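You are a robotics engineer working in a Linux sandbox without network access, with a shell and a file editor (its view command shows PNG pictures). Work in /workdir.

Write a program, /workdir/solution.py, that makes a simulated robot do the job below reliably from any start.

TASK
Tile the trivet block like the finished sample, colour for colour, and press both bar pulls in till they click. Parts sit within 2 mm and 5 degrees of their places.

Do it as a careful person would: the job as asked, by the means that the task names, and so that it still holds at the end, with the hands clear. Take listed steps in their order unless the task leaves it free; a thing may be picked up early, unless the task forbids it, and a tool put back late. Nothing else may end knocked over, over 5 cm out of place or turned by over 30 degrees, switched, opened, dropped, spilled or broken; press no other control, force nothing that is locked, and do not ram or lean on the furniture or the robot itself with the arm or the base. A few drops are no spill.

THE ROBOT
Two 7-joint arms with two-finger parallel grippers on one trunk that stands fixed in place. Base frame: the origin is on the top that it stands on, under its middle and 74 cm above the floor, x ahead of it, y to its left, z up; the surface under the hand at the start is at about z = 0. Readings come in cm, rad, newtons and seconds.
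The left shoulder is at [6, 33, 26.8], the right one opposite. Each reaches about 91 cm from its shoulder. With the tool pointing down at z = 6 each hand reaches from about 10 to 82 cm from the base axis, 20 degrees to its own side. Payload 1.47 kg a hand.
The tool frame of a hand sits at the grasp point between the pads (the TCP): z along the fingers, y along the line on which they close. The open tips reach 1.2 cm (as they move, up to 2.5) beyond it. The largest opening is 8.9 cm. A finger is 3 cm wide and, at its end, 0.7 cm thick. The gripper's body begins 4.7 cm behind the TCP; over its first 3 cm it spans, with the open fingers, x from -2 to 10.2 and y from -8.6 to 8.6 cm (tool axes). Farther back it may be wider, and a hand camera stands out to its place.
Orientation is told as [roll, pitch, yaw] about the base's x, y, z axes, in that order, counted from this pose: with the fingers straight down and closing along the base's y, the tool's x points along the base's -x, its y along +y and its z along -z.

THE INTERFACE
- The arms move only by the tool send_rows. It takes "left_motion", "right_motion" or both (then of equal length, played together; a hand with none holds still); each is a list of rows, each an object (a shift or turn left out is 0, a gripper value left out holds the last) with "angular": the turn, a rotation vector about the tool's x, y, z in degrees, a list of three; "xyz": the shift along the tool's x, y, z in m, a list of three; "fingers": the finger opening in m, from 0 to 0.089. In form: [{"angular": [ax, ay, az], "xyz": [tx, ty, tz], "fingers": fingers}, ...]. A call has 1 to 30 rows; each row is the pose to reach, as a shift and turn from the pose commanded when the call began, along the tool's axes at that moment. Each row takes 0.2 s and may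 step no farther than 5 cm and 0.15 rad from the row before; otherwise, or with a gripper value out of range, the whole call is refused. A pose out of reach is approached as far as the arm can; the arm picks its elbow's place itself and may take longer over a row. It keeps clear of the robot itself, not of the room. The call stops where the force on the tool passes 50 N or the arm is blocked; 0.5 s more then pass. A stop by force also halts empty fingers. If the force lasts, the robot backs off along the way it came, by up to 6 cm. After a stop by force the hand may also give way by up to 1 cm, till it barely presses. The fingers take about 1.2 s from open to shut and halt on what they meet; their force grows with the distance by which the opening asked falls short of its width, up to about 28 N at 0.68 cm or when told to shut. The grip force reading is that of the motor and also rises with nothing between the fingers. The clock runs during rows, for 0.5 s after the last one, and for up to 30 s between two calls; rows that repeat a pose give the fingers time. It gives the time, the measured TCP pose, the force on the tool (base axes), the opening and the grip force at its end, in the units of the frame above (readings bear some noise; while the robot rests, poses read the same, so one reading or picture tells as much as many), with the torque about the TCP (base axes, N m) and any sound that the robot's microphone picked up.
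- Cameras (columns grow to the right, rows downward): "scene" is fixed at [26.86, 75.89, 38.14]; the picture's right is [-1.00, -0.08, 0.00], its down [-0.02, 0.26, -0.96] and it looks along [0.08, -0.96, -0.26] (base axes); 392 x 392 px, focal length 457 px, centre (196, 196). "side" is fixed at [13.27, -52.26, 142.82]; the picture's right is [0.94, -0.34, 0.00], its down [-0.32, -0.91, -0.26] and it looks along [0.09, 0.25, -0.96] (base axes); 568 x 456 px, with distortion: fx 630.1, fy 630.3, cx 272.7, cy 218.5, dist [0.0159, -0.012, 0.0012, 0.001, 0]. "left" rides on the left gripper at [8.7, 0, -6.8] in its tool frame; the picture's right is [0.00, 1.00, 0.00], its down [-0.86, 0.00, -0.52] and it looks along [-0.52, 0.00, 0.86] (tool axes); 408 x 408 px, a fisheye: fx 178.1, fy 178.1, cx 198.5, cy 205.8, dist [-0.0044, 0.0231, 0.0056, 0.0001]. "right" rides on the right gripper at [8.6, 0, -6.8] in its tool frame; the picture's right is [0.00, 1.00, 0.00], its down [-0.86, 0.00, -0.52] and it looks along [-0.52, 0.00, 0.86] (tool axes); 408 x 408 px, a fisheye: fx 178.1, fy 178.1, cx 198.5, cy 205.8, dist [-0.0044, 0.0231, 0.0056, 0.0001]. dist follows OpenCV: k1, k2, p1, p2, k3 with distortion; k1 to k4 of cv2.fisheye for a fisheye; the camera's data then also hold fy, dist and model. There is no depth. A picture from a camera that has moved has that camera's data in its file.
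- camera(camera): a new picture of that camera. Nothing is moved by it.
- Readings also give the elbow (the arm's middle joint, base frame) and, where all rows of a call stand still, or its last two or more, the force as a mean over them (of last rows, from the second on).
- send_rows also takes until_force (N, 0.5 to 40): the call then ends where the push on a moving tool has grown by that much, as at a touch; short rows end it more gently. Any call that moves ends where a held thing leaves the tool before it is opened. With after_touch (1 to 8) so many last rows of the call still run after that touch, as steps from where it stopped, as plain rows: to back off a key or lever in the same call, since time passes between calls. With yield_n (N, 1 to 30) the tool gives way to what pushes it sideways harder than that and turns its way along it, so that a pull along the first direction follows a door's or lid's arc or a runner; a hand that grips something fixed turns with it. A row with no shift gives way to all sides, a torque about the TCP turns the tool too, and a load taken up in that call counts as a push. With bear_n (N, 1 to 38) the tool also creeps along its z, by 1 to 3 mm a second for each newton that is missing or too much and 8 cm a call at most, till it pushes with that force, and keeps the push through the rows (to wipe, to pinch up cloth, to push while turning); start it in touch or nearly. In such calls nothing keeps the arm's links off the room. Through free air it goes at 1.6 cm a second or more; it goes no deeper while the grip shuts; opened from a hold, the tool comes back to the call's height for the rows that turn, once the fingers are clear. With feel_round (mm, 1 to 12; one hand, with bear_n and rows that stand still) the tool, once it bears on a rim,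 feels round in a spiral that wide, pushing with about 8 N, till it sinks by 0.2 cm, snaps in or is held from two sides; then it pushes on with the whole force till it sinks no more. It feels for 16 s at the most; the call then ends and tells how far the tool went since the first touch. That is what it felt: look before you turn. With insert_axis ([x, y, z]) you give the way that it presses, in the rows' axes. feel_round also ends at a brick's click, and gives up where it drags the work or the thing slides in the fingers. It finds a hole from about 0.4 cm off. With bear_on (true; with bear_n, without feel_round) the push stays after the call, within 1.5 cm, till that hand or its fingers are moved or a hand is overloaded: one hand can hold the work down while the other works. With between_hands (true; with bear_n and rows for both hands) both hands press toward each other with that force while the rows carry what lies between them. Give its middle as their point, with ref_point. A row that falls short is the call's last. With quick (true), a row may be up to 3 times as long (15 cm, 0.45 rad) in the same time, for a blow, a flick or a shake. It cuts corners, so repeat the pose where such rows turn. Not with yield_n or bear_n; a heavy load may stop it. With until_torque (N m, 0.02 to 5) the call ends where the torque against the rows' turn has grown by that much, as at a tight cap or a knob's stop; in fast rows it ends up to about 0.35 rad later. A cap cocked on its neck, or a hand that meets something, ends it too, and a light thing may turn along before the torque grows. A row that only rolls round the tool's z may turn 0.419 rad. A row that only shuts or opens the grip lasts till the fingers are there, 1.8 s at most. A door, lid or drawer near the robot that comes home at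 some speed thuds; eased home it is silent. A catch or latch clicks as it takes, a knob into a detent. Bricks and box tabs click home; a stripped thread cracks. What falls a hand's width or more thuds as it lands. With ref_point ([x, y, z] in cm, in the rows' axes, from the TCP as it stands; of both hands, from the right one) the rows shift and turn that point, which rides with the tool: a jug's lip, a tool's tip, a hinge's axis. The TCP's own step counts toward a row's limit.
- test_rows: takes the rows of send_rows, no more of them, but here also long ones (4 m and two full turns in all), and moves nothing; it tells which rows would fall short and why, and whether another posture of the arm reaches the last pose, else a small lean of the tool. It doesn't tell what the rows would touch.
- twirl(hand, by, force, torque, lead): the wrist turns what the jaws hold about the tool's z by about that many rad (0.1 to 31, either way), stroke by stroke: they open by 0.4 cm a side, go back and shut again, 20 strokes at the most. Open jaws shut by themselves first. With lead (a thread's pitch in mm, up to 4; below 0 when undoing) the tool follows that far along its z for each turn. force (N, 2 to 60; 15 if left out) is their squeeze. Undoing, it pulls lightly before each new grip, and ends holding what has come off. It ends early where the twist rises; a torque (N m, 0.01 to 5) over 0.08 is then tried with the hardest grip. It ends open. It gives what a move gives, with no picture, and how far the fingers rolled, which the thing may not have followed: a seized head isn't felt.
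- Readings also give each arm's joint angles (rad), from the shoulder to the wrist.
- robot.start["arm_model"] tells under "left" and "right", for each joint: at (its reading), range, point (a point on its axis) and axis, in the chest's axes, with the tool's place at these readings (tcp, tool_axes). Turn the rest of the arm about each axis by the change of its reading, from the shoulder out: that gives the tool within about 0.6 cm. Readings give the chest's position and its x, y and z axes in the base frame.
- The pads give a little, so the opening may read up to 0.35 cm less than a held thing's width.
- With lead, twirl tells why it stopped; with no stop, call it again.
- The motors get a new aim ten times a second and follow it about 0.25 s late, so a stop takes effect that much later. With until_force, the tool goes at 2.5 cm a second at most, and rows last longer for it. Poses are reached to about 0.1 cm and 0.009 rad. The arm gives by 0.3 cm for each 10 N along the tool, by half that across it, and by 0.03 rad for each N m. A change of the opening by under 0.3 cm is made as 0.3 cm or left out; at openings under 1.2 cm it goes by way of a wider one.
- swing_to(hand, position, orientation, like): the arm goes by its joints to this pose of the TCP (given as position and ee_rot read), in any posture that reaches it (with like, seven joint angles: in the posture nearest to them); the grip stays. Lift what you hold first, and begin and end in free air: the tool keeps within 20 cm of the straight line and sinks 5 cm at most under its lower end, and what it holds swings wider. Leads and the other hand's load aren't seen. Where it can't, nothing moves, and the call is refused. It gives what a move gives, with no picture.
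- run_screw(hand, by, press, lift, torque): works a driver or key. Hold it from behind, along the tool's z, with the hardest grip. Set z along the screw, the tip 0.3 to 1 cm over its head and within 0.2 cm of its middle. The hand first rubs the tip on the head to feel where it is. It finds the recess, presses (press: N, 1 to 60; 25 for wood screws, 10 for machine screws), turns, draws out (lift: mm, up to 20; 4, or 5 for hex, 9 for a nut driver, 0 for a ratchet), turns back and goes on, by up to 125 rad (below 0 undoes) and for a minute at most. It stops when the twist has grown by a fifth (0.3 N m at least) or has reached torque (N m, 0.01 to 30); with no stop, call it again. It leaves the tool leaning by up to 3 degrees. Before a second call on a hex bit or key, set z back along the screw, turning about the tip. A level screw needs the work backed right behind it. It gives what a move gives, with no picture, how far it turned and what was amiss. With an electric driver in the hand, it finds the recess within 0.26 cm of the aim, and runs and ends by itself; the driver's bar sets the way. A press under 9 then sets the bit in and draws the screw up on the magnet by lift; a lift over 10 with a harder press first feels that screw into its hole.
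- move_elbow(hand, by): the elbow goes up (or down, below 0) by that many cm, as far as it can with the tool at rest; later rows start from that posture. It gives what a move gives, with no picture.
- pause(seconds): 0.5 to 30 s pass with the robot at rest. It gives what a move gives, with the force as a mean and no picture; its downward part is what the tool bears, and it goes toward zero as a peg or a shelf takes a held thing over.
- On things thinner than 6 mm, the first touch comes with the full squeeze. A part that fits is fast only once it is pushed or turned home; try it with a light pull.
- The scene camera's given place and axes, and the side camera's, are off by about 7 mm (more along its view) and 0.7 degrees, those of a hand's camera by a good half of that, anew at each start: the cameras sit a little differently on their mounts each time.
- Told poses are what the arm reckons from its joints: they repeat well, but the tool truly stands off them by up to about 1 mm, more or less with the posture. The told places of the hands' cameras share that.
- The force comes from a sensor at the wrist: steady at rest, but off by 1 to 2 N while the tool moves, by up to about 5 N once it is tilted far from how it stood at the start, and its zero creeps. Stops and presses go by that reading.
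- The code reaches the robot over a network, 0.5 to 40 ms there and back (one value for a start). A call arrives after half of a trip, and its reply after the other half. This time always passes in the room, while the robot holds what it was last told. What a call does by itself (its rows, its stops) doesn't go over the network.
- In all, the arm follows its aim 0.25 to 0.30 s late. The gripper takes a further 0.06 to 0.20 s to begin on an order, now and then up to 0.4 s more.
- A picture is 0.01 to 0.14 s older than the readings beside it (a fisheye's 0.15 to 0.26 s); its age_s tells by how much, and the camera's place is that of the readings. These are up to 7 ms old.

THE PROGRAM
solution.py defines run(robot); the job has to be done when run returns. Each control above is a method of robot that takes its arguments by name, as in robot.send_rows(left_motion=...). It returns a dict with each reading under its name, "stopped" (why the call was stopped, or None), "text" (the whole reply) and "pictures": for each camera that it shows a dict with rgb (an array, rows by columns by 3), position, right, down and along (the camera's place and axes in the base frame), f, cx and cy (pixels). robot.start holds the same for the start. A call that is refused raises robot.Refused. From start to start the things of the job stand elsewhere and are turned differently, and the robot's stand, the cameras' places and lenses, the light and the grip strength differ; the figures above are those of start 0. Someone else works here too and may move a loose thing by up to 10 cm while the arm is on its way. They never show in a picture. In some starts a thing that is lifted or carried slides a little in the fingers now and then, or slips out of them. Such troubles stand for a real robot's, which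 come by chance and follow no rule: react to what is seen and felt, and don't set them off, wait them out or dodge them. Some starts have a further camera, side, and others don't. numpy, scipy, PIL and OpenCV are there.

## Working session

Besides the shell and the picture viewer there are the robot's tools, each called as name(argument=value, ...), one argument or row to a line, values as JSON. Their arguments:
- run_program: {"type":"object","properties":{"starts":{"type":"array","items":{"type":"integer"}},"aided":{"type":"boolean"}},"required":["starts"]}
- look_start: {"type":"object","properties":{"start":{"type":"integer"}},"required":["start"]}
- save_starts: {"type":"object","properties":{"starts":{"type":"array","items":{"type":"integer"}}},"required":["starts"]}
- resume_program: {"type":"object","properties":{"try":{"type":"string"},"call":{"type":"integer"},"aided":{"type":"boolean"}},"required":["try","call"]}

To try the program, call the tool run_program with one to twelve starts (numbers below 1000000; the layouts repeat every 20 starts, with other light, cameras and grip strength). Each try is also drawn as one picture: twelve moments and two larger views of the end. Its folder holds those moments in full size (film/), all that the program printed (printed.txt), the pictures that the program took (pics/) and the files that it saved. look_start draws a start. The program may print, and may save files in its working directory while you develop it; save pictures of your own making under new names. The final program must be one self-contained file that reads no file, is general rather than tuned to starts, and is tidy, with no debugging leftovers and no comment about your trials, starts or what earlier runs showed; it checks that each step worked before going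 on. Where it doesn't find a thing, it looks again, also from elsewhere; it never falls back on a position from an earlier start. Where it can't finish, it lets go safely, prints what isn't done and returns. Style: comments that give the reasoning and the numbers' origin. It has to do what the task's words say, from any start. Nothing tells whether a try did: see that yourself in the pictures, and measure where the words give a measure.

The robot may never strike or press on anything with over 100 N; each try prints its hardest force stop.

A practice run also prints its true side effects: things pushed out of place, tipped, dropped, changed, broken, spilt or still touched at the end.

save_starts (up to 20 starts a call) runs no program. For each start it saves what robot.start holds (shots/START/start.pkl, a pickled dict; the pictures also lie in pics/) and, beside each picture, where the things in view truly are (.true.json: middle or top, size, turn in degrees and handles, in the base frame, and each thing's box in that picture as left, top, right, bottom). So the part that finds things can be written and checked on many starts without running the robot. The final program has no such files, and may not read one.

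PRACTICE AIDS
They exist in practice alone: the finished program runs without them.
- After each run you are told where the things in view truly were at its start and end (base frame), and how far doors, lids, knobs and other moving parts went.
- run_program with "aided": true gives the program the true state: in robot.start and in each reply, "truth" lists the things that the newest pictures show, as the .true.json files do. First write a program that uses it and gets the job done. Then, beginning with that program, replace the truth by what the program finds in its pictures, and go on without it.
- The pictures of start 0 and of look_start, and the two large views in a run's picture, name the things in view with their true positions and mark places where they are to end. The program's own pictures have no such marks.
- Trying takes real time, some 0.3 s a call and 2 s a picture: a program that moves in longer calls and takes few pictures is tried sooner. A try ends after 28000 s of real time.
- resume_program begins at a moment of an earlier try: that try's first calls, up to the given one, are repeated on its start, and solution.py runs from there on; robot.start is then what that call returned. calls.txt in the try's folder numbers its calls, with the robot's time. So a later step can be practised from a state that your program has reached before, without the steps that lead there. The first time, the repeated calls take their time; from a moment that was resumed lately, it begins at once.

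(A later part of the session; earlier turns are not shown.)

```bash
cd /workdir && cat src/d_read.py src/e_arm.py
```

```text
# ---------------------------------------------------------------- pockets, sample and colours

class Pocket:
    def __init__(self, row, first, units):
        self.row, self.first, self.units = row, first, units
        self.place = frame((first + (units - UNITS) / 2) * PITCH, (row - (ROWS - 1) / 2) * PITCH, TILE_HEIGHT)
        self.colour = None    # what the sample shows here
        self.tile = None      # the tile that is meant for it
        self.filled = False

    def __str__(self):
        return f"the tile of row {self.row + 1}, units {self.first + 1} to {self.first + self.units}"


def read_pockets(shots, block):
    """The pockets, from the cross ribs: a rib is a streak on the plain bed."""
    along, across = np.linspace(-0.9, 0.9, 19), np.linspace(-0.7, 0.7, 9)
    streak = np.zeros((ROWS, UNITS - 1))
    for row, line in np.ndindex(streak.shape):
        middle = [(line + 1 - UNITS / 2) * PITCH, (row - (ROWS - 1) / 2) * PITCH, RIB_HEIGHT / 2]
        sizes = []
        for shot in shots:
            values, seen = shot.sample(block(grid(along, across) + middle))
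            if seen.all():
                profile = np.log(values.mean((1, 2)) + 10)
                rest = profile - np.linspace(profile[:3].mean(), profile[-3:].mean(), len(profile))
                sizes.append(np.ptp(rest[5:-5]))
        streak[row, line] = np.median(sizes) if sizes else np.nan
    if np.isnan(streak).any():
        return None
    # The streaks fall into two groups, rib and no rib; part them at the widest step.
    ranked = np.sort(streak.ravel())
    limit = ranked[np.argmax(np.diff(ranked[:-ROWS]))]
    pockets = []
    for row in range(ROWS):
        cuts = [0, *(np.flatnonzero(streak[row] > limit) + 1), UNITS]
        pockets += [Pocket(row, a, b - a) for a, b in zip(cuts, cuts[1:])]
    return pockets


def dark_lines(shot, blur):
    """How much each pixel looks like a dark joint between tiles, 0 to 1."""
    light = np.log(shot.rgb.max(2) + 10)
    dip = cv2.morphologyEx(light, cv2.MORPH_BLACKHAT, cv2.getStructuringElement(cv2.MORPH_ELLIPSE, (7, 7)))
    return cv2.GaussianBlur(np.minimum(dip / 0.4, 1.0), (0, 0), blur)


def joint_pattern(pockets):
    """Points on a finished trivet and their weights: + on the joints, - on the tiles.

    Long joints, cross joints and tiles weigh so that a plain face scores 0 and
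    only the right way round scores in full."""
    long_joints = [((unit + 0.5 - UNITS / 2) * PITCH, (line - ROWS / 2) * PITCH)
                   for line in range(ROWS + 1) for unit in range(UNITS)]
    cross_joints, faces = [], []
    for pocket in pockets:
        x, y = pocket.place.p[:2]
        for half in range(-pocket.units, pocket.units + 1):
            points = [(x + half * PITCH / 2, y + dy) for dy in (-0.5, 0.5)]
            (cross_joints if abs(half) == pocket.units else faces).extend(points)
    groups = ((long_joints, 0.5), (cross_joints, 0.5), (faces, -1.0))
    points = np.array([(x, y, 0.0) for group, _ in groups for x, y in group])
    return points, np.concatenate([np.full(len(group), weight / len(group)) for group, weight in groups])


def find_sample(shot, pockets, table):
    """Where the pattern of joints stands on its easel, facing the robot: (score, pose)."""
    points, weights = joint_pattern(pockets)
    cell, border = 0.3, 50
    xs, ys = (shot.eye.p[k] + np.arange(low, high, cell) for k, low, high in ((0, -15, 65), (1, -50, 50)))
    lines, planes, best = dark_lines(shot, 1.0), {}, (-1.0, None)
    for yaw in range(-24, 25, 3):
        for way in (-90, 90):
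            stand = frame(0, 0, table + EASEL_MIDDLE, yaw, pitch=-EASEL_TILT) * frame(yaw=way)
            score = 0
            for (x, y, z), weight in zip(stand(points), weights):
                level = round(z, 2)
                if level not in planes:
                    values, seen = shot.sample(grid(xs, ys, level), lines)
                    planes[level] = values * seen
                i, j = border + round(x / cell), border + round(y / cell)
                score = score + weight * planes[level][i:i + len(xs) - 2 * border, j:j + len(ys) - 2 * border]
            i, j = np.unravel_index(score.argmax(), score.shape)
            if score[i, j] > best[0]:
                best = (float(score[i, j]), frame(xs[i + border], ys[j + border]) * stand)
    return best


def fit_sample(shots, pockets, pose):
    """Refine the sample's pose in all six ways: (score, pose)."""
    points, weights = joint_pattern(pockets)
    unit = np.array([0.4, 0.4, 0.8, 0.05, 0.04, 0.03])    # steps that move the pattern by a pixel or two
    for blur in (2.5, 1.0):
        images = [dark_lines(shot, blur) for shot in shots]

        def cost(step):
            places = pose.moved(step * unit)(points)[None]
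            return -np.mean([np.prod(shot.sample(places, image), 0)[0] @ weights
                             for shot, image in zip(shots, images)])

        result = minimize(cost, np.zeros(6), method="Nelder-Mead",
                          options={"initial_simplex": np.vstack([np.zeros(6), np.eye(6)]), "xatol": 0.05})
        pose = pose.moved(result.x * unit)
    return -result.fun, pose


def dullest(colours):
    """Of several looks at one face the darkest, since glare only ever adds light."""
    return min((colour for colour in colours if colour is not None), key=sum, default=None)


# ---------------------------------------------------------------- the arm

SHOULDER = Pose((6, -33, 26.8))
WRIST = 27.0         # over the fingertips
WRIST_ROOM = 18.5    # with the elbow fully folded, the wrist is still this far from the shoulder


class Arm:
    """Moves one hand by poses in the base frame.

    Rows count from the commanded pose, but they are worked out from the measured
    one, so each call also takes out the error that the one before left."""

    def __init__(self, robot, side):
        self.robot, self.side = robot, side
        self.mount = np.zeros(6)
        self.holding = None    # width of what is in the fingers
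        self.taken_at = None   # where the hand was when it shut on that
        self.clicks = 0        # how many have been heard
        self.note(robot.start)

    def note(self, reply):
        self.pose = frame(*reply[self.side + "_position"], *np.degrees(reply[self.side + "_ee_rot"])[::-1])
        self.opening = reply[self.side + "_opening"]
        self.elbow = reply[self.side + "_elbow"]
        self.stopped = reply.get("stopped")
        self.force = np.array(reply[self.side + "_force"])
        if any(sound in str(reply.get("heard")) for sound in ("snap", "click")):
            self.clicks += 1
        if self.holding and (self.opening < self.holding - 0.4 or "left the tool" in (self.stopped or "")):
            self.holding = None
            raise Slipped("it slipped out of the fingers")

    def send(self, poses, opening=None, **options):
        rows = []
        for pose in poses:
            step = self.pose.inverse() * pose
            rows.append({"xyz": (TURN_OVER @ step.p / 100).tolist(),
                         "angular": (TURN_OVER @ Rotation.from_matrix(step.R).as_rotvec(degrees=True)).tolist()})
            if opening is not None:
                rows[-1]["fingers"] = opening / 100
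        self.note(self.robot.send_rows(**{self.side + "_motion": rows}, **options))

    def follow(self, *targets, opening=None, step=4.0, rest=0, **options):
        """Go through the targets on straight lines, `step` cm to a row, then stand for `rest` rows."""
        poses, start = [], np.concatenate([self.pose.p, self.pose.angles])
        for target in targets:
            end = np.concatenate([target.p, target.angles])
            way = end - start
            count = max(1, math.ceil(np.linalg.norm(way[:3]) / step), math.ceil(np.abs(way[3:]).sum() / 7))
            poses += [frame(*(start + way * k / count)) for k in range(1, count + 1)]
            start = end
        poses += poses[-1:] * rest
        while poses:
            self.send(poses[:30], opening, **options)
            poses = poses[30:]
            if self.stopped or (poses and np.linalg.norm(poses[0].p - self.pose.p) > 4.9):
                break

    def move(self, *targets, opening=None, step=4.0):
        """Go through free air and make sure of having arrived.

        A picture is up to 0.26 s old, so the hand rests two rows longer."""
        for route in (targets, targets[-1:], targets[-1:]):
            self.follow(*route, opening=opening, step=step, rest=2)
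            if self.stopped:
                raise Setback("the arm was stopped on its way")
            if self.is_at(targets[-1], 0.6):
                return
        raise Setback("the arm does not reach there")

    def is_at(self, target, within):
        off = self.pose.inverse() * target
        return np.linalg.norm(off.p) < within and Rotation.from_matrix(off.R).magnitude() < within / 12

    def trim(self, target, within=0.07):
        """Work the joints' play of about 0.1 cm out of a pose."""
        for _ in range(3):
            if not self.is_at(target, within):
                self.follow(target, rest=1)

    def touch(self, target, force=3.0, step=0.15):
        """Creep toward a pose; True if something was met before it.

        At 0.15 cm a row the arm's lag of 0.3 s adds only a few newtons."""
        self.follow(target, step=step, until_force=force)
        return bool(self.stopped)

    def fingers(self, opening):
        self.holding = None
        self.send([self.pose], opening)

    def grip(self, width, widest=None):
        """Shut on a thing of this width; False if something else, or nothing, is in the fingers."""
        # The full squeeze comes 0.7 cm under the width; pads give by up to 0.35 cm.
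        self.fingers(width - 0.9 if width > 2.1 else 0.0)
        if width - 0.35 < self.opening < (widest or width) + 0.2:
            self.holding, self.taken_at = width, self.pose
        return bool(self.holding)

    def look(self):
        reply = self.robot.camera(camera=self.side)
        return Shot(reply["pictures"][self.side], self.pose, self.opening, self.mount)

    def swing_home(self):
        """Back to the pose and the posture that the arm had at the start."""
        # A swing may sink 5 cm: from 27 cm that still clears the easel.
        self.follow(self.pose.at_height(max(self.pose.p[2], 14)), self.pose.levelled().at_height(27))
        start = {name: self.robot.start[f"{self.side}_{name}"] for name in ("position", "ee_rot", "joint angles")}
        try:
            self.note(self.robot.swing_to(hand=self.side, position=start["position"], orientation=start["ee_rot"],
                                          like=start["joint angles"]))
        except self.robot.Refused:
            self.note(self.robot.move_elbow(hand=self.side, by=30))


def handy(pose, period=180):
    """Of a thing's look-alike poses the one for which the camera points away from the easel and the robot.

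    Near the shoulder and outboard of it the wrist's range ends sooner, so there the choice swings round."""
    x, y, _ = pose.p - SHOULDER.p
    best = -120 if math.hypot(x, y) < 20 else -80 + 0.6 * min(math.degrees(math.atan2(y, x)), 0)
    return pose * frame(yaw=round((best - pose.yaw) / period) * period)


def camera_over(point, z, yaw):
    """An upright hand pose at height z that has the camera straight over a point.

    Within 20 cm of the shoulder the elbow jams, so there the hand is turned outward."""
    hand = frame(point[0], point[1], z, yaw) * frame(LENS)
    return hand if apart(hand, SHOULDER) > 20 or z < 10 else frame(point[0] + LENS, point[1], z)


def leaned(tips):
    """Near the shoulder the elbow folds up before an upright hand is down, so there it leans outward."""
    distance = apart(tips, SHOULDER)
    axis = np.cross([0, 0, 1], tips.p - SHOULDER.p) / distance
    return Pose(tips.p, Rotation.from_rotvec(axis * max(WRIST_ROOM - distance, 0) / WRIST).as_matrix() @ tips.R)


def tip_reach(opening):
    """How far the fingertips end below the TCP: they swing up as they open."""
    return float(np.interp(opening, [3.2, 4.4, 6.5, 8.9], [TIP, 2.38, 2.0, 1.2]))
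```

```bash
cd /workdir && cat src/f_bench.py src/g_tiles.py
```

```text
# ---------------------------------------------------------------- the bench

WIDE = 8.8     # fingers out of the camera's way
CARRY = 5.7    # TCP over the block: a held tile clears laid tiles and racked pulls
LOOKOUTS = [(38, -20), (38, 0), (38, -40), (50, -20), (28, -20)]    # spread over the right arm's reach
SAME_GLAZE = 0.5    # colour_distance: two different glazes are 0.6 or more apart


class Tile:
    def __init__(self, units, pose, colour):
        self.units, self.length = units, tile_length(units)
        self.colour = colour
        self.pose = pose         # of its upper face, where it was last seen or left
        self.shape = TileShape(self.length)
        self.astray = False      # it is no longer there

    @property
    def on_edge(self):
        return self.shape.height > self.shape.width

    def footprint(self):
        return self.pose, self.length, self.shape.width


def colour_distance(a, b):
    difference = a - b
    return math.hypot(difference.mean(), HUE_WEIGHT * np.linalg.norm(difference - difference.mean()))


def area(pose, length, width):
    return pose(grid(np.linspace(-0.5, 0.5, 13) * length, np.linspace(-0.5, 0.5, 5) * width))


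def clearance(points, footprints):
    """The least level distance from the points to the rectangles; below 0 inside one."""
    least = np.inf
    for pose, length, width in footprints:
        outside = np.abs(pose.levelled().local(points)[..., :2]) - [length / 2, width / 2]
        distance = np.linalg.norm(np.maximum(outside, 0), axis=-1) + np.minimum(outside.max(-1), 0)
        least = distance.min(initial=least)
    return least


def well_seen(support, sides=4, least=0.45, mean=0.75):
    shares = list(support.values())
    return len(shares) >= sides and min(shares) >= least and np.mean(shares) >= mean


class Bench:
    """What is known of the things on the table, and how the arm gets about among them."""

    def __init__(self, robot):
        self.arm = Arm(robot, "right")
        self.block = self.rack = self.easel = None    # the poses of their tops
        self.pockets = []
        self.spare_places = []    # places on the mat that tiles have stood on
        self.racked = [-1, 1]     # the ends of the rack whose pull is waiting
        self.pulls_home = set()   # the ends of the block that have theirs

    def height(self, over_block):
        return self.block.p[2] + over_block

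    @property
    def mat(self):
        return self.height(-BLOCK[2])

    def tiles(self, but=None):
        return [pocket.tile for pocket in self.pockets if pocket.tile is not but and not pocket.tile.astray]

    def racked_bar(self, end):
        return self.rack.at_height(self.mat + BAR_IN_RACK[1]) * frame(end * BAR_IN_RACK[0])

    def fitted_bar(self, end):
        """The pose of a bar that is home, turned the way that suits the wrist at that end."""
        return self.block * frame(end * HOLE[0], 0, BAR_HOME, -90 * end)

    def room(self, points, but=None):
        """The least level distance from the points to anything that stands higher than they do, save one tile."""
        ribs = (self.block * frame(z=RIB_HEIGHT), UNITS * PITCH + 0.2, ROWS * PITCH + 0.2)
        bars = [*map(self.racked_bar, self.racked), *map(self.fitted_bar, self.pulls_home)]
        tops = [(self.block, *BLOCK[:2]), ribs, (self.rack, *RACK[:2]), (self.easel, *EASEL),
                *((bar * frame(z=BAR_RADIUS), BAR_LENGTH, RACK[1]) for bar in bars),
                *(tile.footprint() for tile in self.tiles(but))]
        return min(clearance(points[points[..., 2] < top[0].p[2]], [top]) for top in tops)

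    # ---- getting about

    def go(self, target, opening=None, step=4.0, via=(), carry=CARRY):
        """Up, across and down.  If the elbow has drifted to where the arm falls short, reset it and go again."""
        arm = self.arm
        for mended in (False, True):
            level = max(target.p[2], self.height(carry) if self.block else 0)
            route = [arm.pose.at_height(level)] if arm.pose.p[2] < level - 0.5 else []
            route += [pose.at_height(level) for pose in via]
            route += [target.at_height(level)] if target.p[2] < level - 0.5 else []
            try:
                return arm.move(*route, target, opening=opening, step=step)
            except Setback as setback:
                if mended or isinstance(setback, Slipped):
                    raise
                arm.swing_home()

    def look_from(self, pose, opening=WIDE):
        self.go(pose, opening)
        return self.arm.look()

    def looks(self, views):
        """Shots from those of the hand poses that the arm reaches."""
        shots = []
        for pose in views:
            try:
                shots.append(self.look_from(pose))
            except Setback:
                continue
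        return shots

    def over_block(self, x, y, z, turn=0.0):
        """The hand pose with the camera over a point of the block's frame and the TCP z over the block."""
        return camera_over(self.block([x, y, 0]), self.height(z), self.block.yaw + turn)

    def search(self, last, look_round):
        """Look for a thing round its last place, then all over the mat.  Gives the best find, or None.

        `look_round` takes a point of the block's frame and gives (score, pose, ...).  A thing in
        plain view scores 0.6 or more, look-alikes mostly under 0.3; a poor match is a last resort."""
        last = self.block.local(last.p)[:2]
        whole_mat = sorted(product(range(-36, 37, 12), (-3, 11)), key=lambda station: math.dist(station, last))
        best = (0.35,)
        for station in [last, *whole_mat]:
            found = look_round(*station)
            if found[0] > 0.3:
                place = self.block.local(found[1].p)[:2]
                if found[0] < 0.7 or math.dist(place, station) > 7:
                    found = look_round(*place)
            best = max(best, found, key=lambda hit: hit[0])
            if best[0] > 0.55:
                break
        return best[1:] or None

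    def feel_height(self, pose, slack):
        """How far over a pose the shut fingertips meet something; infinite if not within `slack`."""
        hand = pose * frame(z=TIP)
        self.arm.move(hand * frame(z=slack), opening=0.0)
        touched = self.arm.touch(hand * frame(z=-slack), force=4.0)
        return self.arm.pose.p[2] - hand.p[2] if touched else -math.inf

    # ---- the block and the rack

    def find_block(self, height):
        """The block's rough pose, from high up."""
        for x, y in LOOKOUTS:
            for shot in self.looks([frame(x, y, 25)]):
                for _, _, pose in find_rectangles([shot], np.array([x - 5, y, height]), 36, [BLOCK[:2]], 0.3, False, 3):
                    pose, support = fit(BlockShape(), pose, [shot], (1, 1, 1, 2, 2, 3), (5, 3, 2))
                    if well_seen(support, 5, 0.5, 0.5):
                        return handy(pose.levelled().at_height(height))
        raise Setback("the block was not found")

    def calibrate(self):
        """Fit the camera's mount and the block's pose together, and read the pockets.

        Turning the hand turns the mount's error with it, which tells the two
        apart.  Height is the one thing that this leaves open, so it is felt."""
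        self.arm.mount[:] = 0
        self.block = self.find_block(MAT_HEIGHT + BLOCK[2])
        shots = self.looks([self.over_block(*view) for view in (
            (0, 4, 11, 90), (0, -3, 9, 90), (0, 4, 9, -90), (-8, 0, 13), (-5, 3, 8), (5, -2, 9))])
        if len(shots) < 4:
            raise Setback("the block is out of the arm's reach")
        slack, mount_slack = (1, 1, 0, 0, 0, 3), (0.4, 0.4, 0.4, 0.6, 0.6, 0.6)
        self.block, _ = fit(BlockShape(), self.block, shots, slack, (10, 6, 3), mount_slack)
        margin = self.block * frame(-HOLE[0])    # bare wood between two holes
        self.go(margin.at_height(self.height(CARRY)), 0.0)
        rise = self.feel_height(margin, 1.2)
        if not abs(rise) < 0.45:    # the ribs would read 0.5
            raise Setback("the block's top was not felt where it was seen")
        self.block, support = fit(BlockShape(), frame(z=rise) * self.block, shots, slack, (4, 2, 2), mount_slack)
        if not well_seen(support, 5, 0.7, 0.7):
            raise Setback("the pictures of the block do not agree")
        self.pockets = read_pockets(shots, self.block)
        if not self.pockets or max(pocket.units for pocket in self.pockets) > 4:
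            raise Setback("the block's ribs could not be read")

    def check_block(self, shot):
        """The block's pose as a close shot has it; a setback if it is no longer where it was."""
        seen, support = fit(BlockShape(), self.block, [shot], (0.2, 0.2, 0, 0, 0, 0.5), (4, 2))
        shift = seen(self.block.local(shot.hand.p)) - shot.hand.p
        if not well_seen(support, 1, 0.0, 0.6) or np.linalg.norm(shift) > 0.3:
            return None
        # A close look also holds this posture's error of about 0.1 cm, but is itself no better: take the mean.
        return frame(*(seen.p + self.block.p) / 2, (seen.yaw + self.block.yaw) / 2)

    def find_block_again(self):
        """Measure the block anew; what is laid in it goes with it."""
        before = self.block
        for searched in (False, True):
            shots = self.looks([self.over_block(*view) for view in ((-8, 0, 13), (3, 0, 11))])
            if shots:
                pose, support = fit(BlockShape(), self.block, shots, (1, 1, 0, 0, 0, 3), (8, 4, 2))
                if well_seen(support, 5, 0.5, 0.5):
                    break
            if searched:
                raise GiveUp("the block was lost")
            self.block = self.find_block(before.p[2])
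        self.block = pose * frame(yaw=180 if angle_between(pose, before, 360) > 90 else 0)
        for pocket in self.pockets:
            if pocket.filled:
                pocket.tile.pose = self.block * pocket.place

    def find_rack(self):
        """The rack's rough pose: the one long, narrow strip of wood beside the block."""
        middle = self.block.at_height(self.mat + RACK[2]).p
        for x, y in ((0, 2), (0, 8), (-12, 4), (12, 4)):
            for shot in self.looks([self.over_block(x, y, 21, 90)]):
                for score, _, pose in find_rectangles([shot], middle, 38, [RACK[:2]], 0.2, False, 20):
                    beside = clearance(area(pose, *RACK[:2]), [(self.block, *BLOCK[:2])]) > 1
                    if beside and score > 0.35 and wood_share(shot, pose) > 0.6:
                        self.rack = handy(pose)
                        return
        raise Setback("the rack with the pulls was not found")

    # ---- the sample and the loose tiles

    def read_sample(self, shift):
        """The colour over each pocket, from three sides, since the glaze glares."""
        for x, y in LOOKOUTS:
            for shot in self.looks([frame(x + 5, y + shift, 25, pitch=-25)]):
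                score, pose = find_sample(shot, self.pockets, self.mat - MAT_HEIGHT)
                if score < 0.25:    # a plain face scores 0, the sample about 0.5
                    continue
                shots = self.looks([frame(*(pose.p + [-10, side + shift, 14]), pitch=-33) for side in (-10, 0, 10)])
                score, pose = fit_sample(shots or [shot], self.pockets, pose)
                for pocket in self.pockets:
                    face = pose * pocket.place.at_height(0)
                    pocket.colour = dullest(s.colour(face, tile_length(pocket.units)) for s in shots + [shot])
                if score > 0.35 and all(pocket.colour is not None for pocket in self.pockets):
                    self.easel = pose.levelled().at_height(2 * EASEL_MIDDLE)
                    return
        raise Setback("the sample was not found")

    def take_stock(self, shift):
        """Find the loose tiles, first off the block's ends and then farther round, and give each pocket one."""
        lengths = sorted({pocket.units for pocket in self.pockets})
        sizes = [(tile_length(units), TILE_WIDTH) for units in lengths]
        shots, hits = [], []
        for places in ([(22, 3), (33, 8), (-22, 8), (-33, 3)], [(-42, 6), (-28, -4), (0, 14), (28, 15), (42, 6)]):
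            for shot in self.looks([self.over_block(x + shift, y, 13) for x, y in places]):
                shots.append(shot)
                below = shot.eye.at_height(self.mat + TILE_HEIGHT).p
                for score, k, pose in find_rectangles([shot], below, 17, sizes):
                    if score > 0.15 and clearance(area(pose, *sizes[k]), [(self.block, *BLOCK[:2])]) > -0.3:
                        pose, support = fit(TileShape(sizes[k][0]), pose, [shot], (0.3, 0.3, 0, 0, 0, 4), (2.5, 1.5))
                        if well_seen(support, 4, 0.0, 0.6):
                            hits.append((score + np.mean(list(support.values())), lengths[k], pose))
            tiles = []
            for _, units, pose in sorted(hits, key=lambda hit: -hit[0]):
                length = tile_length(units)
                if clearance(area(pose, length, TILE_WIDTH), [tile.footprint() for tile in tiles]) > -0.4:
                    colour = dullest(shot.colour(pose, length) for shot in shots if apart(shot.eye, pose) < 20)
                    if colour is not None:
                        tiles.append(Tile(units, pose, colour))
            if self.match(tiles):
                self.spare_places = [pocket.tile.pose for pocket in self.pockets]
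                return
        raise Setback("the loose tiles do not match the sample")

    def match(self, tiles):
        """Pair pockets and tiles by length and colour.  The easel stands in other light: one tint is allowed."""
        if len(tiles) < len(self.pockets):
            return False
        tint = np.zeros(3)
        for _ in range(3):
            cost = np.array([[colour_distance(pocket.colour + tint, tile.colour) if tile.units == pocket.units else 9.0
                              for tile in tiles] for pocket in self.pockets])
            rows, columns = linear_sum_assignment(cost ** 2)
            tint = np.median([tiles[c].colour - self.pockets[r].colour for r, c in zip(rows, columns)], 0)
        for r, c in zip(rows, columns):
            self.pockets[r].tile = tiles[c]
        return cost[rows, columns].max() < SAME_GLAZE

    def doubtful_pockets(self):
        """The pockets that do not show their tile's colour."""
        shots = self.looks([self.over_block(*view) for view in ((-6, 0, 11), (0, 5, 11), (5, -2, 11))])
        doubtful = []
        for pocket in self.pockets:
            colour = dullest(shot.colour(self.block * pocket.place, pocket.tile.length) for shot in shots)
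            if colour is None or colour_distance(colour, pocket.tile.colour) > SAME_GLAZE:
                doubtful.append(pocket)
        return doubtful


def wood_share(shot, rack):
    """How much of the rack's top looks like wood: twice as red as blue."""
    values, seen = shot.sample(area(rack, RACK[0] - 1, RACK[1] - 0.8))
    return np.mean(seen & (values[..., 0] > 1.8 * values[..., 2]))


# ---------------------------------------------------------------- finding a stray tile

def spot(bench, tile, shots):
    """The likeliest place of a stray tile in shots from a few sides: (score, pose, shape).

    One shot gives the direction to it; its height and lean come from all together.
    A tile in plain view scores about 0.9, an empty pocket of its size below 0.5."""
    flat, on_edge = TileShape(tile.length), TileShape(tile.length, TILE_HEIGHT, TILE_WIDTH)
    # It may lie flat, lean on something or stand on its edge; each is another rectangle from above.
    postures = [(flat, 0), (flat, 35), (flat, 60), (on_edge, 0)]
    sizes = [(tile.length * math.cos(math.radians(lean)) + TILE_HEIGHT * math.sin(math.radians(lean)), shape.width)
             for shape, lean in postures]
    guesses = [[] for _ in postures]
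    for shot, level in product(shots, np.linspace(bench.mat + TILE_HEIGHT, bench.height(2 * TILE_HEIGHT), 4)):
        for score, k, pose in find_rectangles([shot], shot.eye.at_height(level).p, 13, sizes, most=6):
            colour = shot.colour(pose, *sizes[k])
            if colour is not None and colour_distance(colour, tile.colour) < 2 * SAME_GLAZE:
                guesses[k].append((score, pose))
    best = (0.0, None, None)
    for (shape, lean), some in zip(postures, guesses):
        for (_, guess), pitch in product(sorted(some, key=lambda hit: -hit[0])[:16], {lean, -lean}):
            start = guess * frame(pitch=pitch) * frame(z=TILE_HEIGHT / 2 if lean else 0)
            pose, support = fit(shape, start, shots, (0.5, 0.5, 1, 12, 12, 5), (7, 5, 3.5, 2.5, 1.5), within=0.8)
            colour = dullest(shot.colour(pose, tile.length, shape.width) for shot in shots)
            if len(support) == 4 and colour is not None and is_free(bench, tile, pose * frame(z=-shape.height / 2)):
                shares = list(support.values())
                score = (np.mean(shares) + min(shares)) / 2 - 0.35 * colour_distance(colour, tile.colour)
                if score > best[0]:
                    best = (score, pose, shape)
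    return best


def is_free(bench, tile, middle):
    """Whether a tile's middle could be here: over the table, and in neither the block nor another tile."""
    point = middle.p[None]
    solids = [(frame(z=0.25) * bench.block, *BLOCK[:2]), *(other.footprint() for other in bench.tiles(tile))]
    higher = [solid for solid in solids if solid[0].p[2] > middle.p[2]]
    return middle.p[2] > bench.mat - MAT_HEIGHT and clearance(point, higher) > 0


def settle(bench, tile, pose, shape):
    """Note where a tile was found.  Height is seen better than lean: at the mat's height it lies flat."""
    level = bench.mat + shape.height
    tile.pose = pose.levelled().at_height(level) if abs(pose.p[2] - level) < 0.25 else pose
    tile.shape, tile.astray = shape, False


def look_round(bench, tile, x, y):
    """Look for a stray tile round a point of the block's frame.  Loose tiles there may have been knocked too."""
    shots = bench.looks([bench.over_block(x + dx, y + dy, 10) for dx, dy in ((-5, 0), (2, 4), (2, -4))])
    if len(shots) < 2:
        return 0.0, None, None
    for other in bench.tiles(tile):
        if other.pose.p[2] < bench.height(0) and apart(other.pose, bench.block * frame(x, y)) < 9:
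            pose, support = fit(other.shape, other.pose, shots, (0.3, 0.3, 0, 0, 0, 3))
            if well_seen(support, 4, 0.3, 0.6):
                other.pose = pose
            else:
                score, pose, shape = spot(bench, other, shots)
                if score > 0.7:    # else it may just lie under the stray one
                    settle(bench, other, pose, shape)
    return spot(bench, tile, shots)


def search(bench, tile):
    tile.astray = True
    found = bench.search(tile.pose, lambda x, y: look_round(bench, tile, x, y))
    if not found:
        raise GiveUp("a tile was lost")
    settle(bench, tile, *found)


# ---------------------------------------------------------------- laying the tiles

GRIP_DEPTH = 0.45    # fingertips under a tile's top: they stay just over the ribs


def finger_points(tips, opening):
    """Points in both fingers, whose backs widen upward by about 0.3 cm for each cm."""
    points = []
    for side, rise in product((-1, 1), np.arange(0, 5, 0.8)):
        thickness = FINGER[1] + 0.3 * rise
        points.append(area(tips * frame(0, side * (opening + thickness) / 2, rise), FINGER[0], thickness))
    return np.array(points)


class Tiler:
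    """Takes each tile to its pocket."""

    def __init__(self, bench):
        self.bench, self.arm = bench, bench.arm
        self.held = None    # the tile's pose in the hand

    def lay(self, pocket, may_wait=False):
        """Lay a pocket's tile; False if it is hemmed in and waits till its neighbours are gone.

        Each round brings the tile a step nearer; after a setback the next one begins with a search."""
        bench, tile = self.bench, pocket.tile
        for attempt in range(10):
            try:
                if self.arm.holding:
                    self.set_aside(tile)
                if attempt % 4 == 3:
                    self.arm.swing_home()    # the posture may be what keeps it from working
                if tile.astray or not self.sight(tile):
                    search(bench, tile)
                if apart(tile.pose, bench.block * pocket.place) < 1.2 and not tile.on_edge and self.seat(pocket):
                    return True
                grip = self.plan_grip(tile, attempt)
                if grip is None and may_wait and self.lies_flat(tile):
                    return False
                if grip is None:
                    self.shove_clear(tile)
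                elif self.pick(tile, *grip):
                    self.place(tile, pocket)
                    if self.seat(pocket):
                        return True
                    raise Setback("it does not sit in its pocket")
            except Setback as setback:
                print(f"{pocket}: {setback}")
                tile.astray = True
                if isinstance(setback, Slipped):
                    tile.pose = self.arm.pose
        raise GiveUp(f"{pocket} could not be laid")

    # ---- taking a tile up

    def lies_flat(self, tile):
        return abs(tile.pose.p[2] - self.bench.mat - TILE_HEIGHT) < 0.1

    def sight(self, tile):
        """Look straight down on a tile, where no side face blurs its outline.  False if it is not there."""
        pose = handy(tile.pose.levelled(), 90 if tile.units == 1 else 180)
        shot = self.bench.look_from(camera_over(pose.p, self.bench.height(CARRY), pose.yaw), 3.8)
        seen, support = fit(tile.shape, pose, [shot], (0.3, 0.3, 0, 0, 0, 3), (5, 2.5, 1.5))
        if well_seen(support):
            tile.pose = seen
        return well_seen(support)

    def plan_grip(self, tile, attempt):
        """Where the fingers have room beside a tile: (hand pose, opening, width), or None.

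        Best is the middle of its long sides; its ends and a narrower opening
        come second.  Later attempts try other places along it."""
        wanted = (0, 0, 0, 0.25, -0.25)[attempt % 5]
        best = (math.inf, None)
        for turn, width, length in ((0, tile.shape.width, tile.length), (90, tile.length, tile.shape.width)):
            for play, share in product((1.6, 0.8), np.linspace(-0.5, 0.5, 11)):
                face = tile.pose * frame(yaw=turn) * frame(share * length)
                tips = handy(face.levelled()) * frame(z=-GRIP_DEPTH)
                room = self.bench.room(finger_points(tips, width + play), tile)
                cost = (abs(share - wanted) + (width > tile.shape.width) + angle_between(tips, self.bench.block) / 900
                        - 0.5 * play - min(room, 0.5))
                if width + play <= WIDE and room > 0.15 and cost < best[0] and (turn == 0 or tile.pose.tilt < 30):
                    best = (cost, (leaned(tips) * frame(z=tip_reach(width)), width + play, width))
        return best[1]

    def pick(self, tile, hand, opening, width):
        """Grip a tile.  True if it is held level and by its long sides, so that it can be laid."""
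        arm = self.arm
        flat = self.lies_flat(tile) and hand.tilt < 1
        over = hand * frame(z=1.2 if flat else 3.0)
        self.bench.go(over, opening)
        arm.trim(over, 0.12)
        # Where its height is less sure, the fingers go deeper if they can.
        arm.touch(hand * frame(z=0 if flat else -0.4), force=4.0, step=0.3)
        if arm.pose.p[2] > hand.p[2] + 0.25:
            raise Setback("the fingers did not get down beside it")
        held = arm.pose.inverse() * tile.pose
        if not arm.grip(width):
            arm.fingers(opening)
            raise Setback("the fingers did not shut on it")
        by_ends = width > tile.shape.width
        self.held = frame(held.p[0], 0, held.p[2], 90 if by_ends else 0)    # the pads centre and square it
        return flat and not by_ends

    def shove(self, start, end):
        """Push sideways with the shut fingertips, which go from one pose to the other."""
        arm = self.arm
        start, end = start * frame(z=TIP), end * frame(z=TIP)
        self.bench.go(start * frame(z=1.5), 0.0)
        if not arm.touch(start, force=4.0, step=0.3):
            arm.touch(end, force=4.0, step=0.2)
        arm.move(arm.pose * frame(z=1.5))

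    def shove_clear(self, tile):
        """Push a hemmed-in tile along its length, the way that has more room."""
        pose, push = handy(tile.pose.levelled()) * frame(z=-GRIP_DEPTH), 3.0
        behind = (tile.length + FINGER[0]) / 2

        def room(way):
            fingers = finger_points(pose * frame(-way * (behind + 0.5)), 0.0)
            ahead = area(pose * frame(way * (tile.length + push) / 2), push, TILE_WIDTH - 0.4)
            return min(self.bench.room(fingers, tile), self.bench.room(ahead, tile))

        way = max((-1, 1), key=room)
        self.shove(pose * frame(-way * (behind + 0.5)), pose * frame(way * (push - behind)))
        tile.astray = True

    # ---- putting it down

    def set_aside(self, tile):
        """Put the held tile flat on a free place of the mat, to be gripped afresh."""
        bench, arm = self.bench, self.arm

        def merit(place):
            room = bench.room(area(frame(z=-TILE_HEIGHT) * place, tile.length + 2, TILE_WIDTH), tile)
            return min(room, 6.0 if tile.on_edge else 3.0) - 0.01 * apart(place, arm.pose)

        place = max(bench.spare_places, key=merit)
        hand = handy(place * frame(yaw=-self.held.yaw)) * frame(*-self.held.p)
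        bench.go(hand.at_height(bench.height(CARRY + 2)), step=2.5)    # a leaning tile hangs lower
        arm.touch(hand * frame(z=-0.5), step=0.4)
        top = arm.pose * self.held
        tile.pose, tile.astray = top.at_height(place.p[2]), False
        self.let_go()
        if tile.on_edge:
            # A push at its upper edge tips it over.
            top = handy(top) * frame(z=-GRIP_DEPTH)
            self.shove(top * frame(0, -1.8), top * frame(0, 0.6))
            tile.astray = True

    def measure_held(self, tile, shot):
        """Where the tile is in the fingers now, or None.  It can only slide along the pads."""
        best = (1.0, None)    # one end has to be seen in full, or both by half
        most = round((tile.length / 2 + 1) / 0.25)
        for slide in sorted(0.25 * np.arange(-most, most + 1), key=abs):
            pose, support = fit(tile.shape, shot.hand * self.held * frame(slide), [shot],
                                (0.2, 0.05, 0.1, 0, 2, 0), (3, 1.5))
            score = support.get(0, 0) + support.get(1, 0) - 0.3 * min(abs(slide), 1.5)
            if score >= best[0]:
                best = (score, shot.hand.inverse() * pose)
            if slide == 0 and score > 1.5:
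                break
        return best[1]

    def place(self, tile, pocket):
        """Carry a tile to its pocket, lower it by touch and let go."""
        bench, arm = self.bench, self.arm
        # It travels along the middle row, which is laid first: if it slips there, it is easy to take up again.
        entry = np.clip(bench.block.local(arm.pose.p)[0], -BLOCK[0] / 2, BLOCK[0] / 2)
        via = [bench.block * frame(x) for x in (entry, pocket.place.p[0])]
        hover = frame(z=TILE_HEIGHT + 0.45)    # its underside 0.45 cm over its neighbours
        bench.go(hover * bench.block * pocket.place * self.held.inverse(), step=2.5, via=via)
        shot = arm.look()
        seen = self.measure_held(tile, shot)
        if seen is None or seen.tilt > 5:
            raise Setback("it does not lie straight in the fingers")
        half = tile.length / 2 + 0.2
        shot.hide((shot.hand * seen)(corners((-half, half), (-1.3, 1.3), (0, -1.1))))
        block = bench.check_block(shot)
        if block is None:
            bench.find_block_again()
            raise Setback("the block was not where it had been")
        # This look and the one before the grip are both good to 0.1 cm: take the mean, unless it has slid.
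        slide = seen.p[0] - self.held.p[0]
        self.held = self.held * frame(slide if abs(slide) > 0.2 else slide / 2)
        hand = block * pocket.place * self.held.inverse()
        arm.trim(hover * hand)
        arm.touch(frame(z=-0.4) * hand)
        tile.pose = bench.block * pocket.place
        self.let_go()

    def let_go(self):
        arm = self.arm
        arm.fingers(min(arm.opening + 0.8, WIDE))
        arm.move(frame(z=1.5) * arm.pose)

    def seat(self, pocket):
        """Feel whether a tile is down in its pocket, and square it up if not."""
        bench = self.bench
        place = bench.block * pocket.place
        for squared in (False, True):
            if apart(self.arm.pose, place) > 1.5:
                bench.go(place.at_height(bench.height(CARRY)))
            # With one edge on a rib, it stands 0.25 cm proud even under the fingertips.
            if abs(bench.feel_height(place, 1.2)) < 0.13:
                pocket.tile.pose, pocket.filled = place, True
                return True
            if not squared:
                self.square_up(place, pocket.tile.length)
        return False

    def square_up(self, place, length):
        """Sweep in from all four sides, just over the laid tiles: what stands proud slides off the ribs."""
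        arm = self.arm
        skim = place * frame(z=0.1)
        arm.move(skim * frame(z=TIP + 1.5), opening=4.4)
        if not arm.touch(skim * frame(z=TIP), force=4.0, step=0.3):
            arm.fingers(TILE_WIDTH + 0.1)
            arm.fingers(TILE_WIDTH + 1.0)
        flush = (length + FINGER[0]) / 2 + 0.05
        for way in (-1, 1):
            self.shove(skim * frame(way * (flush + 1.3)), skim * frame(way * flush))
```

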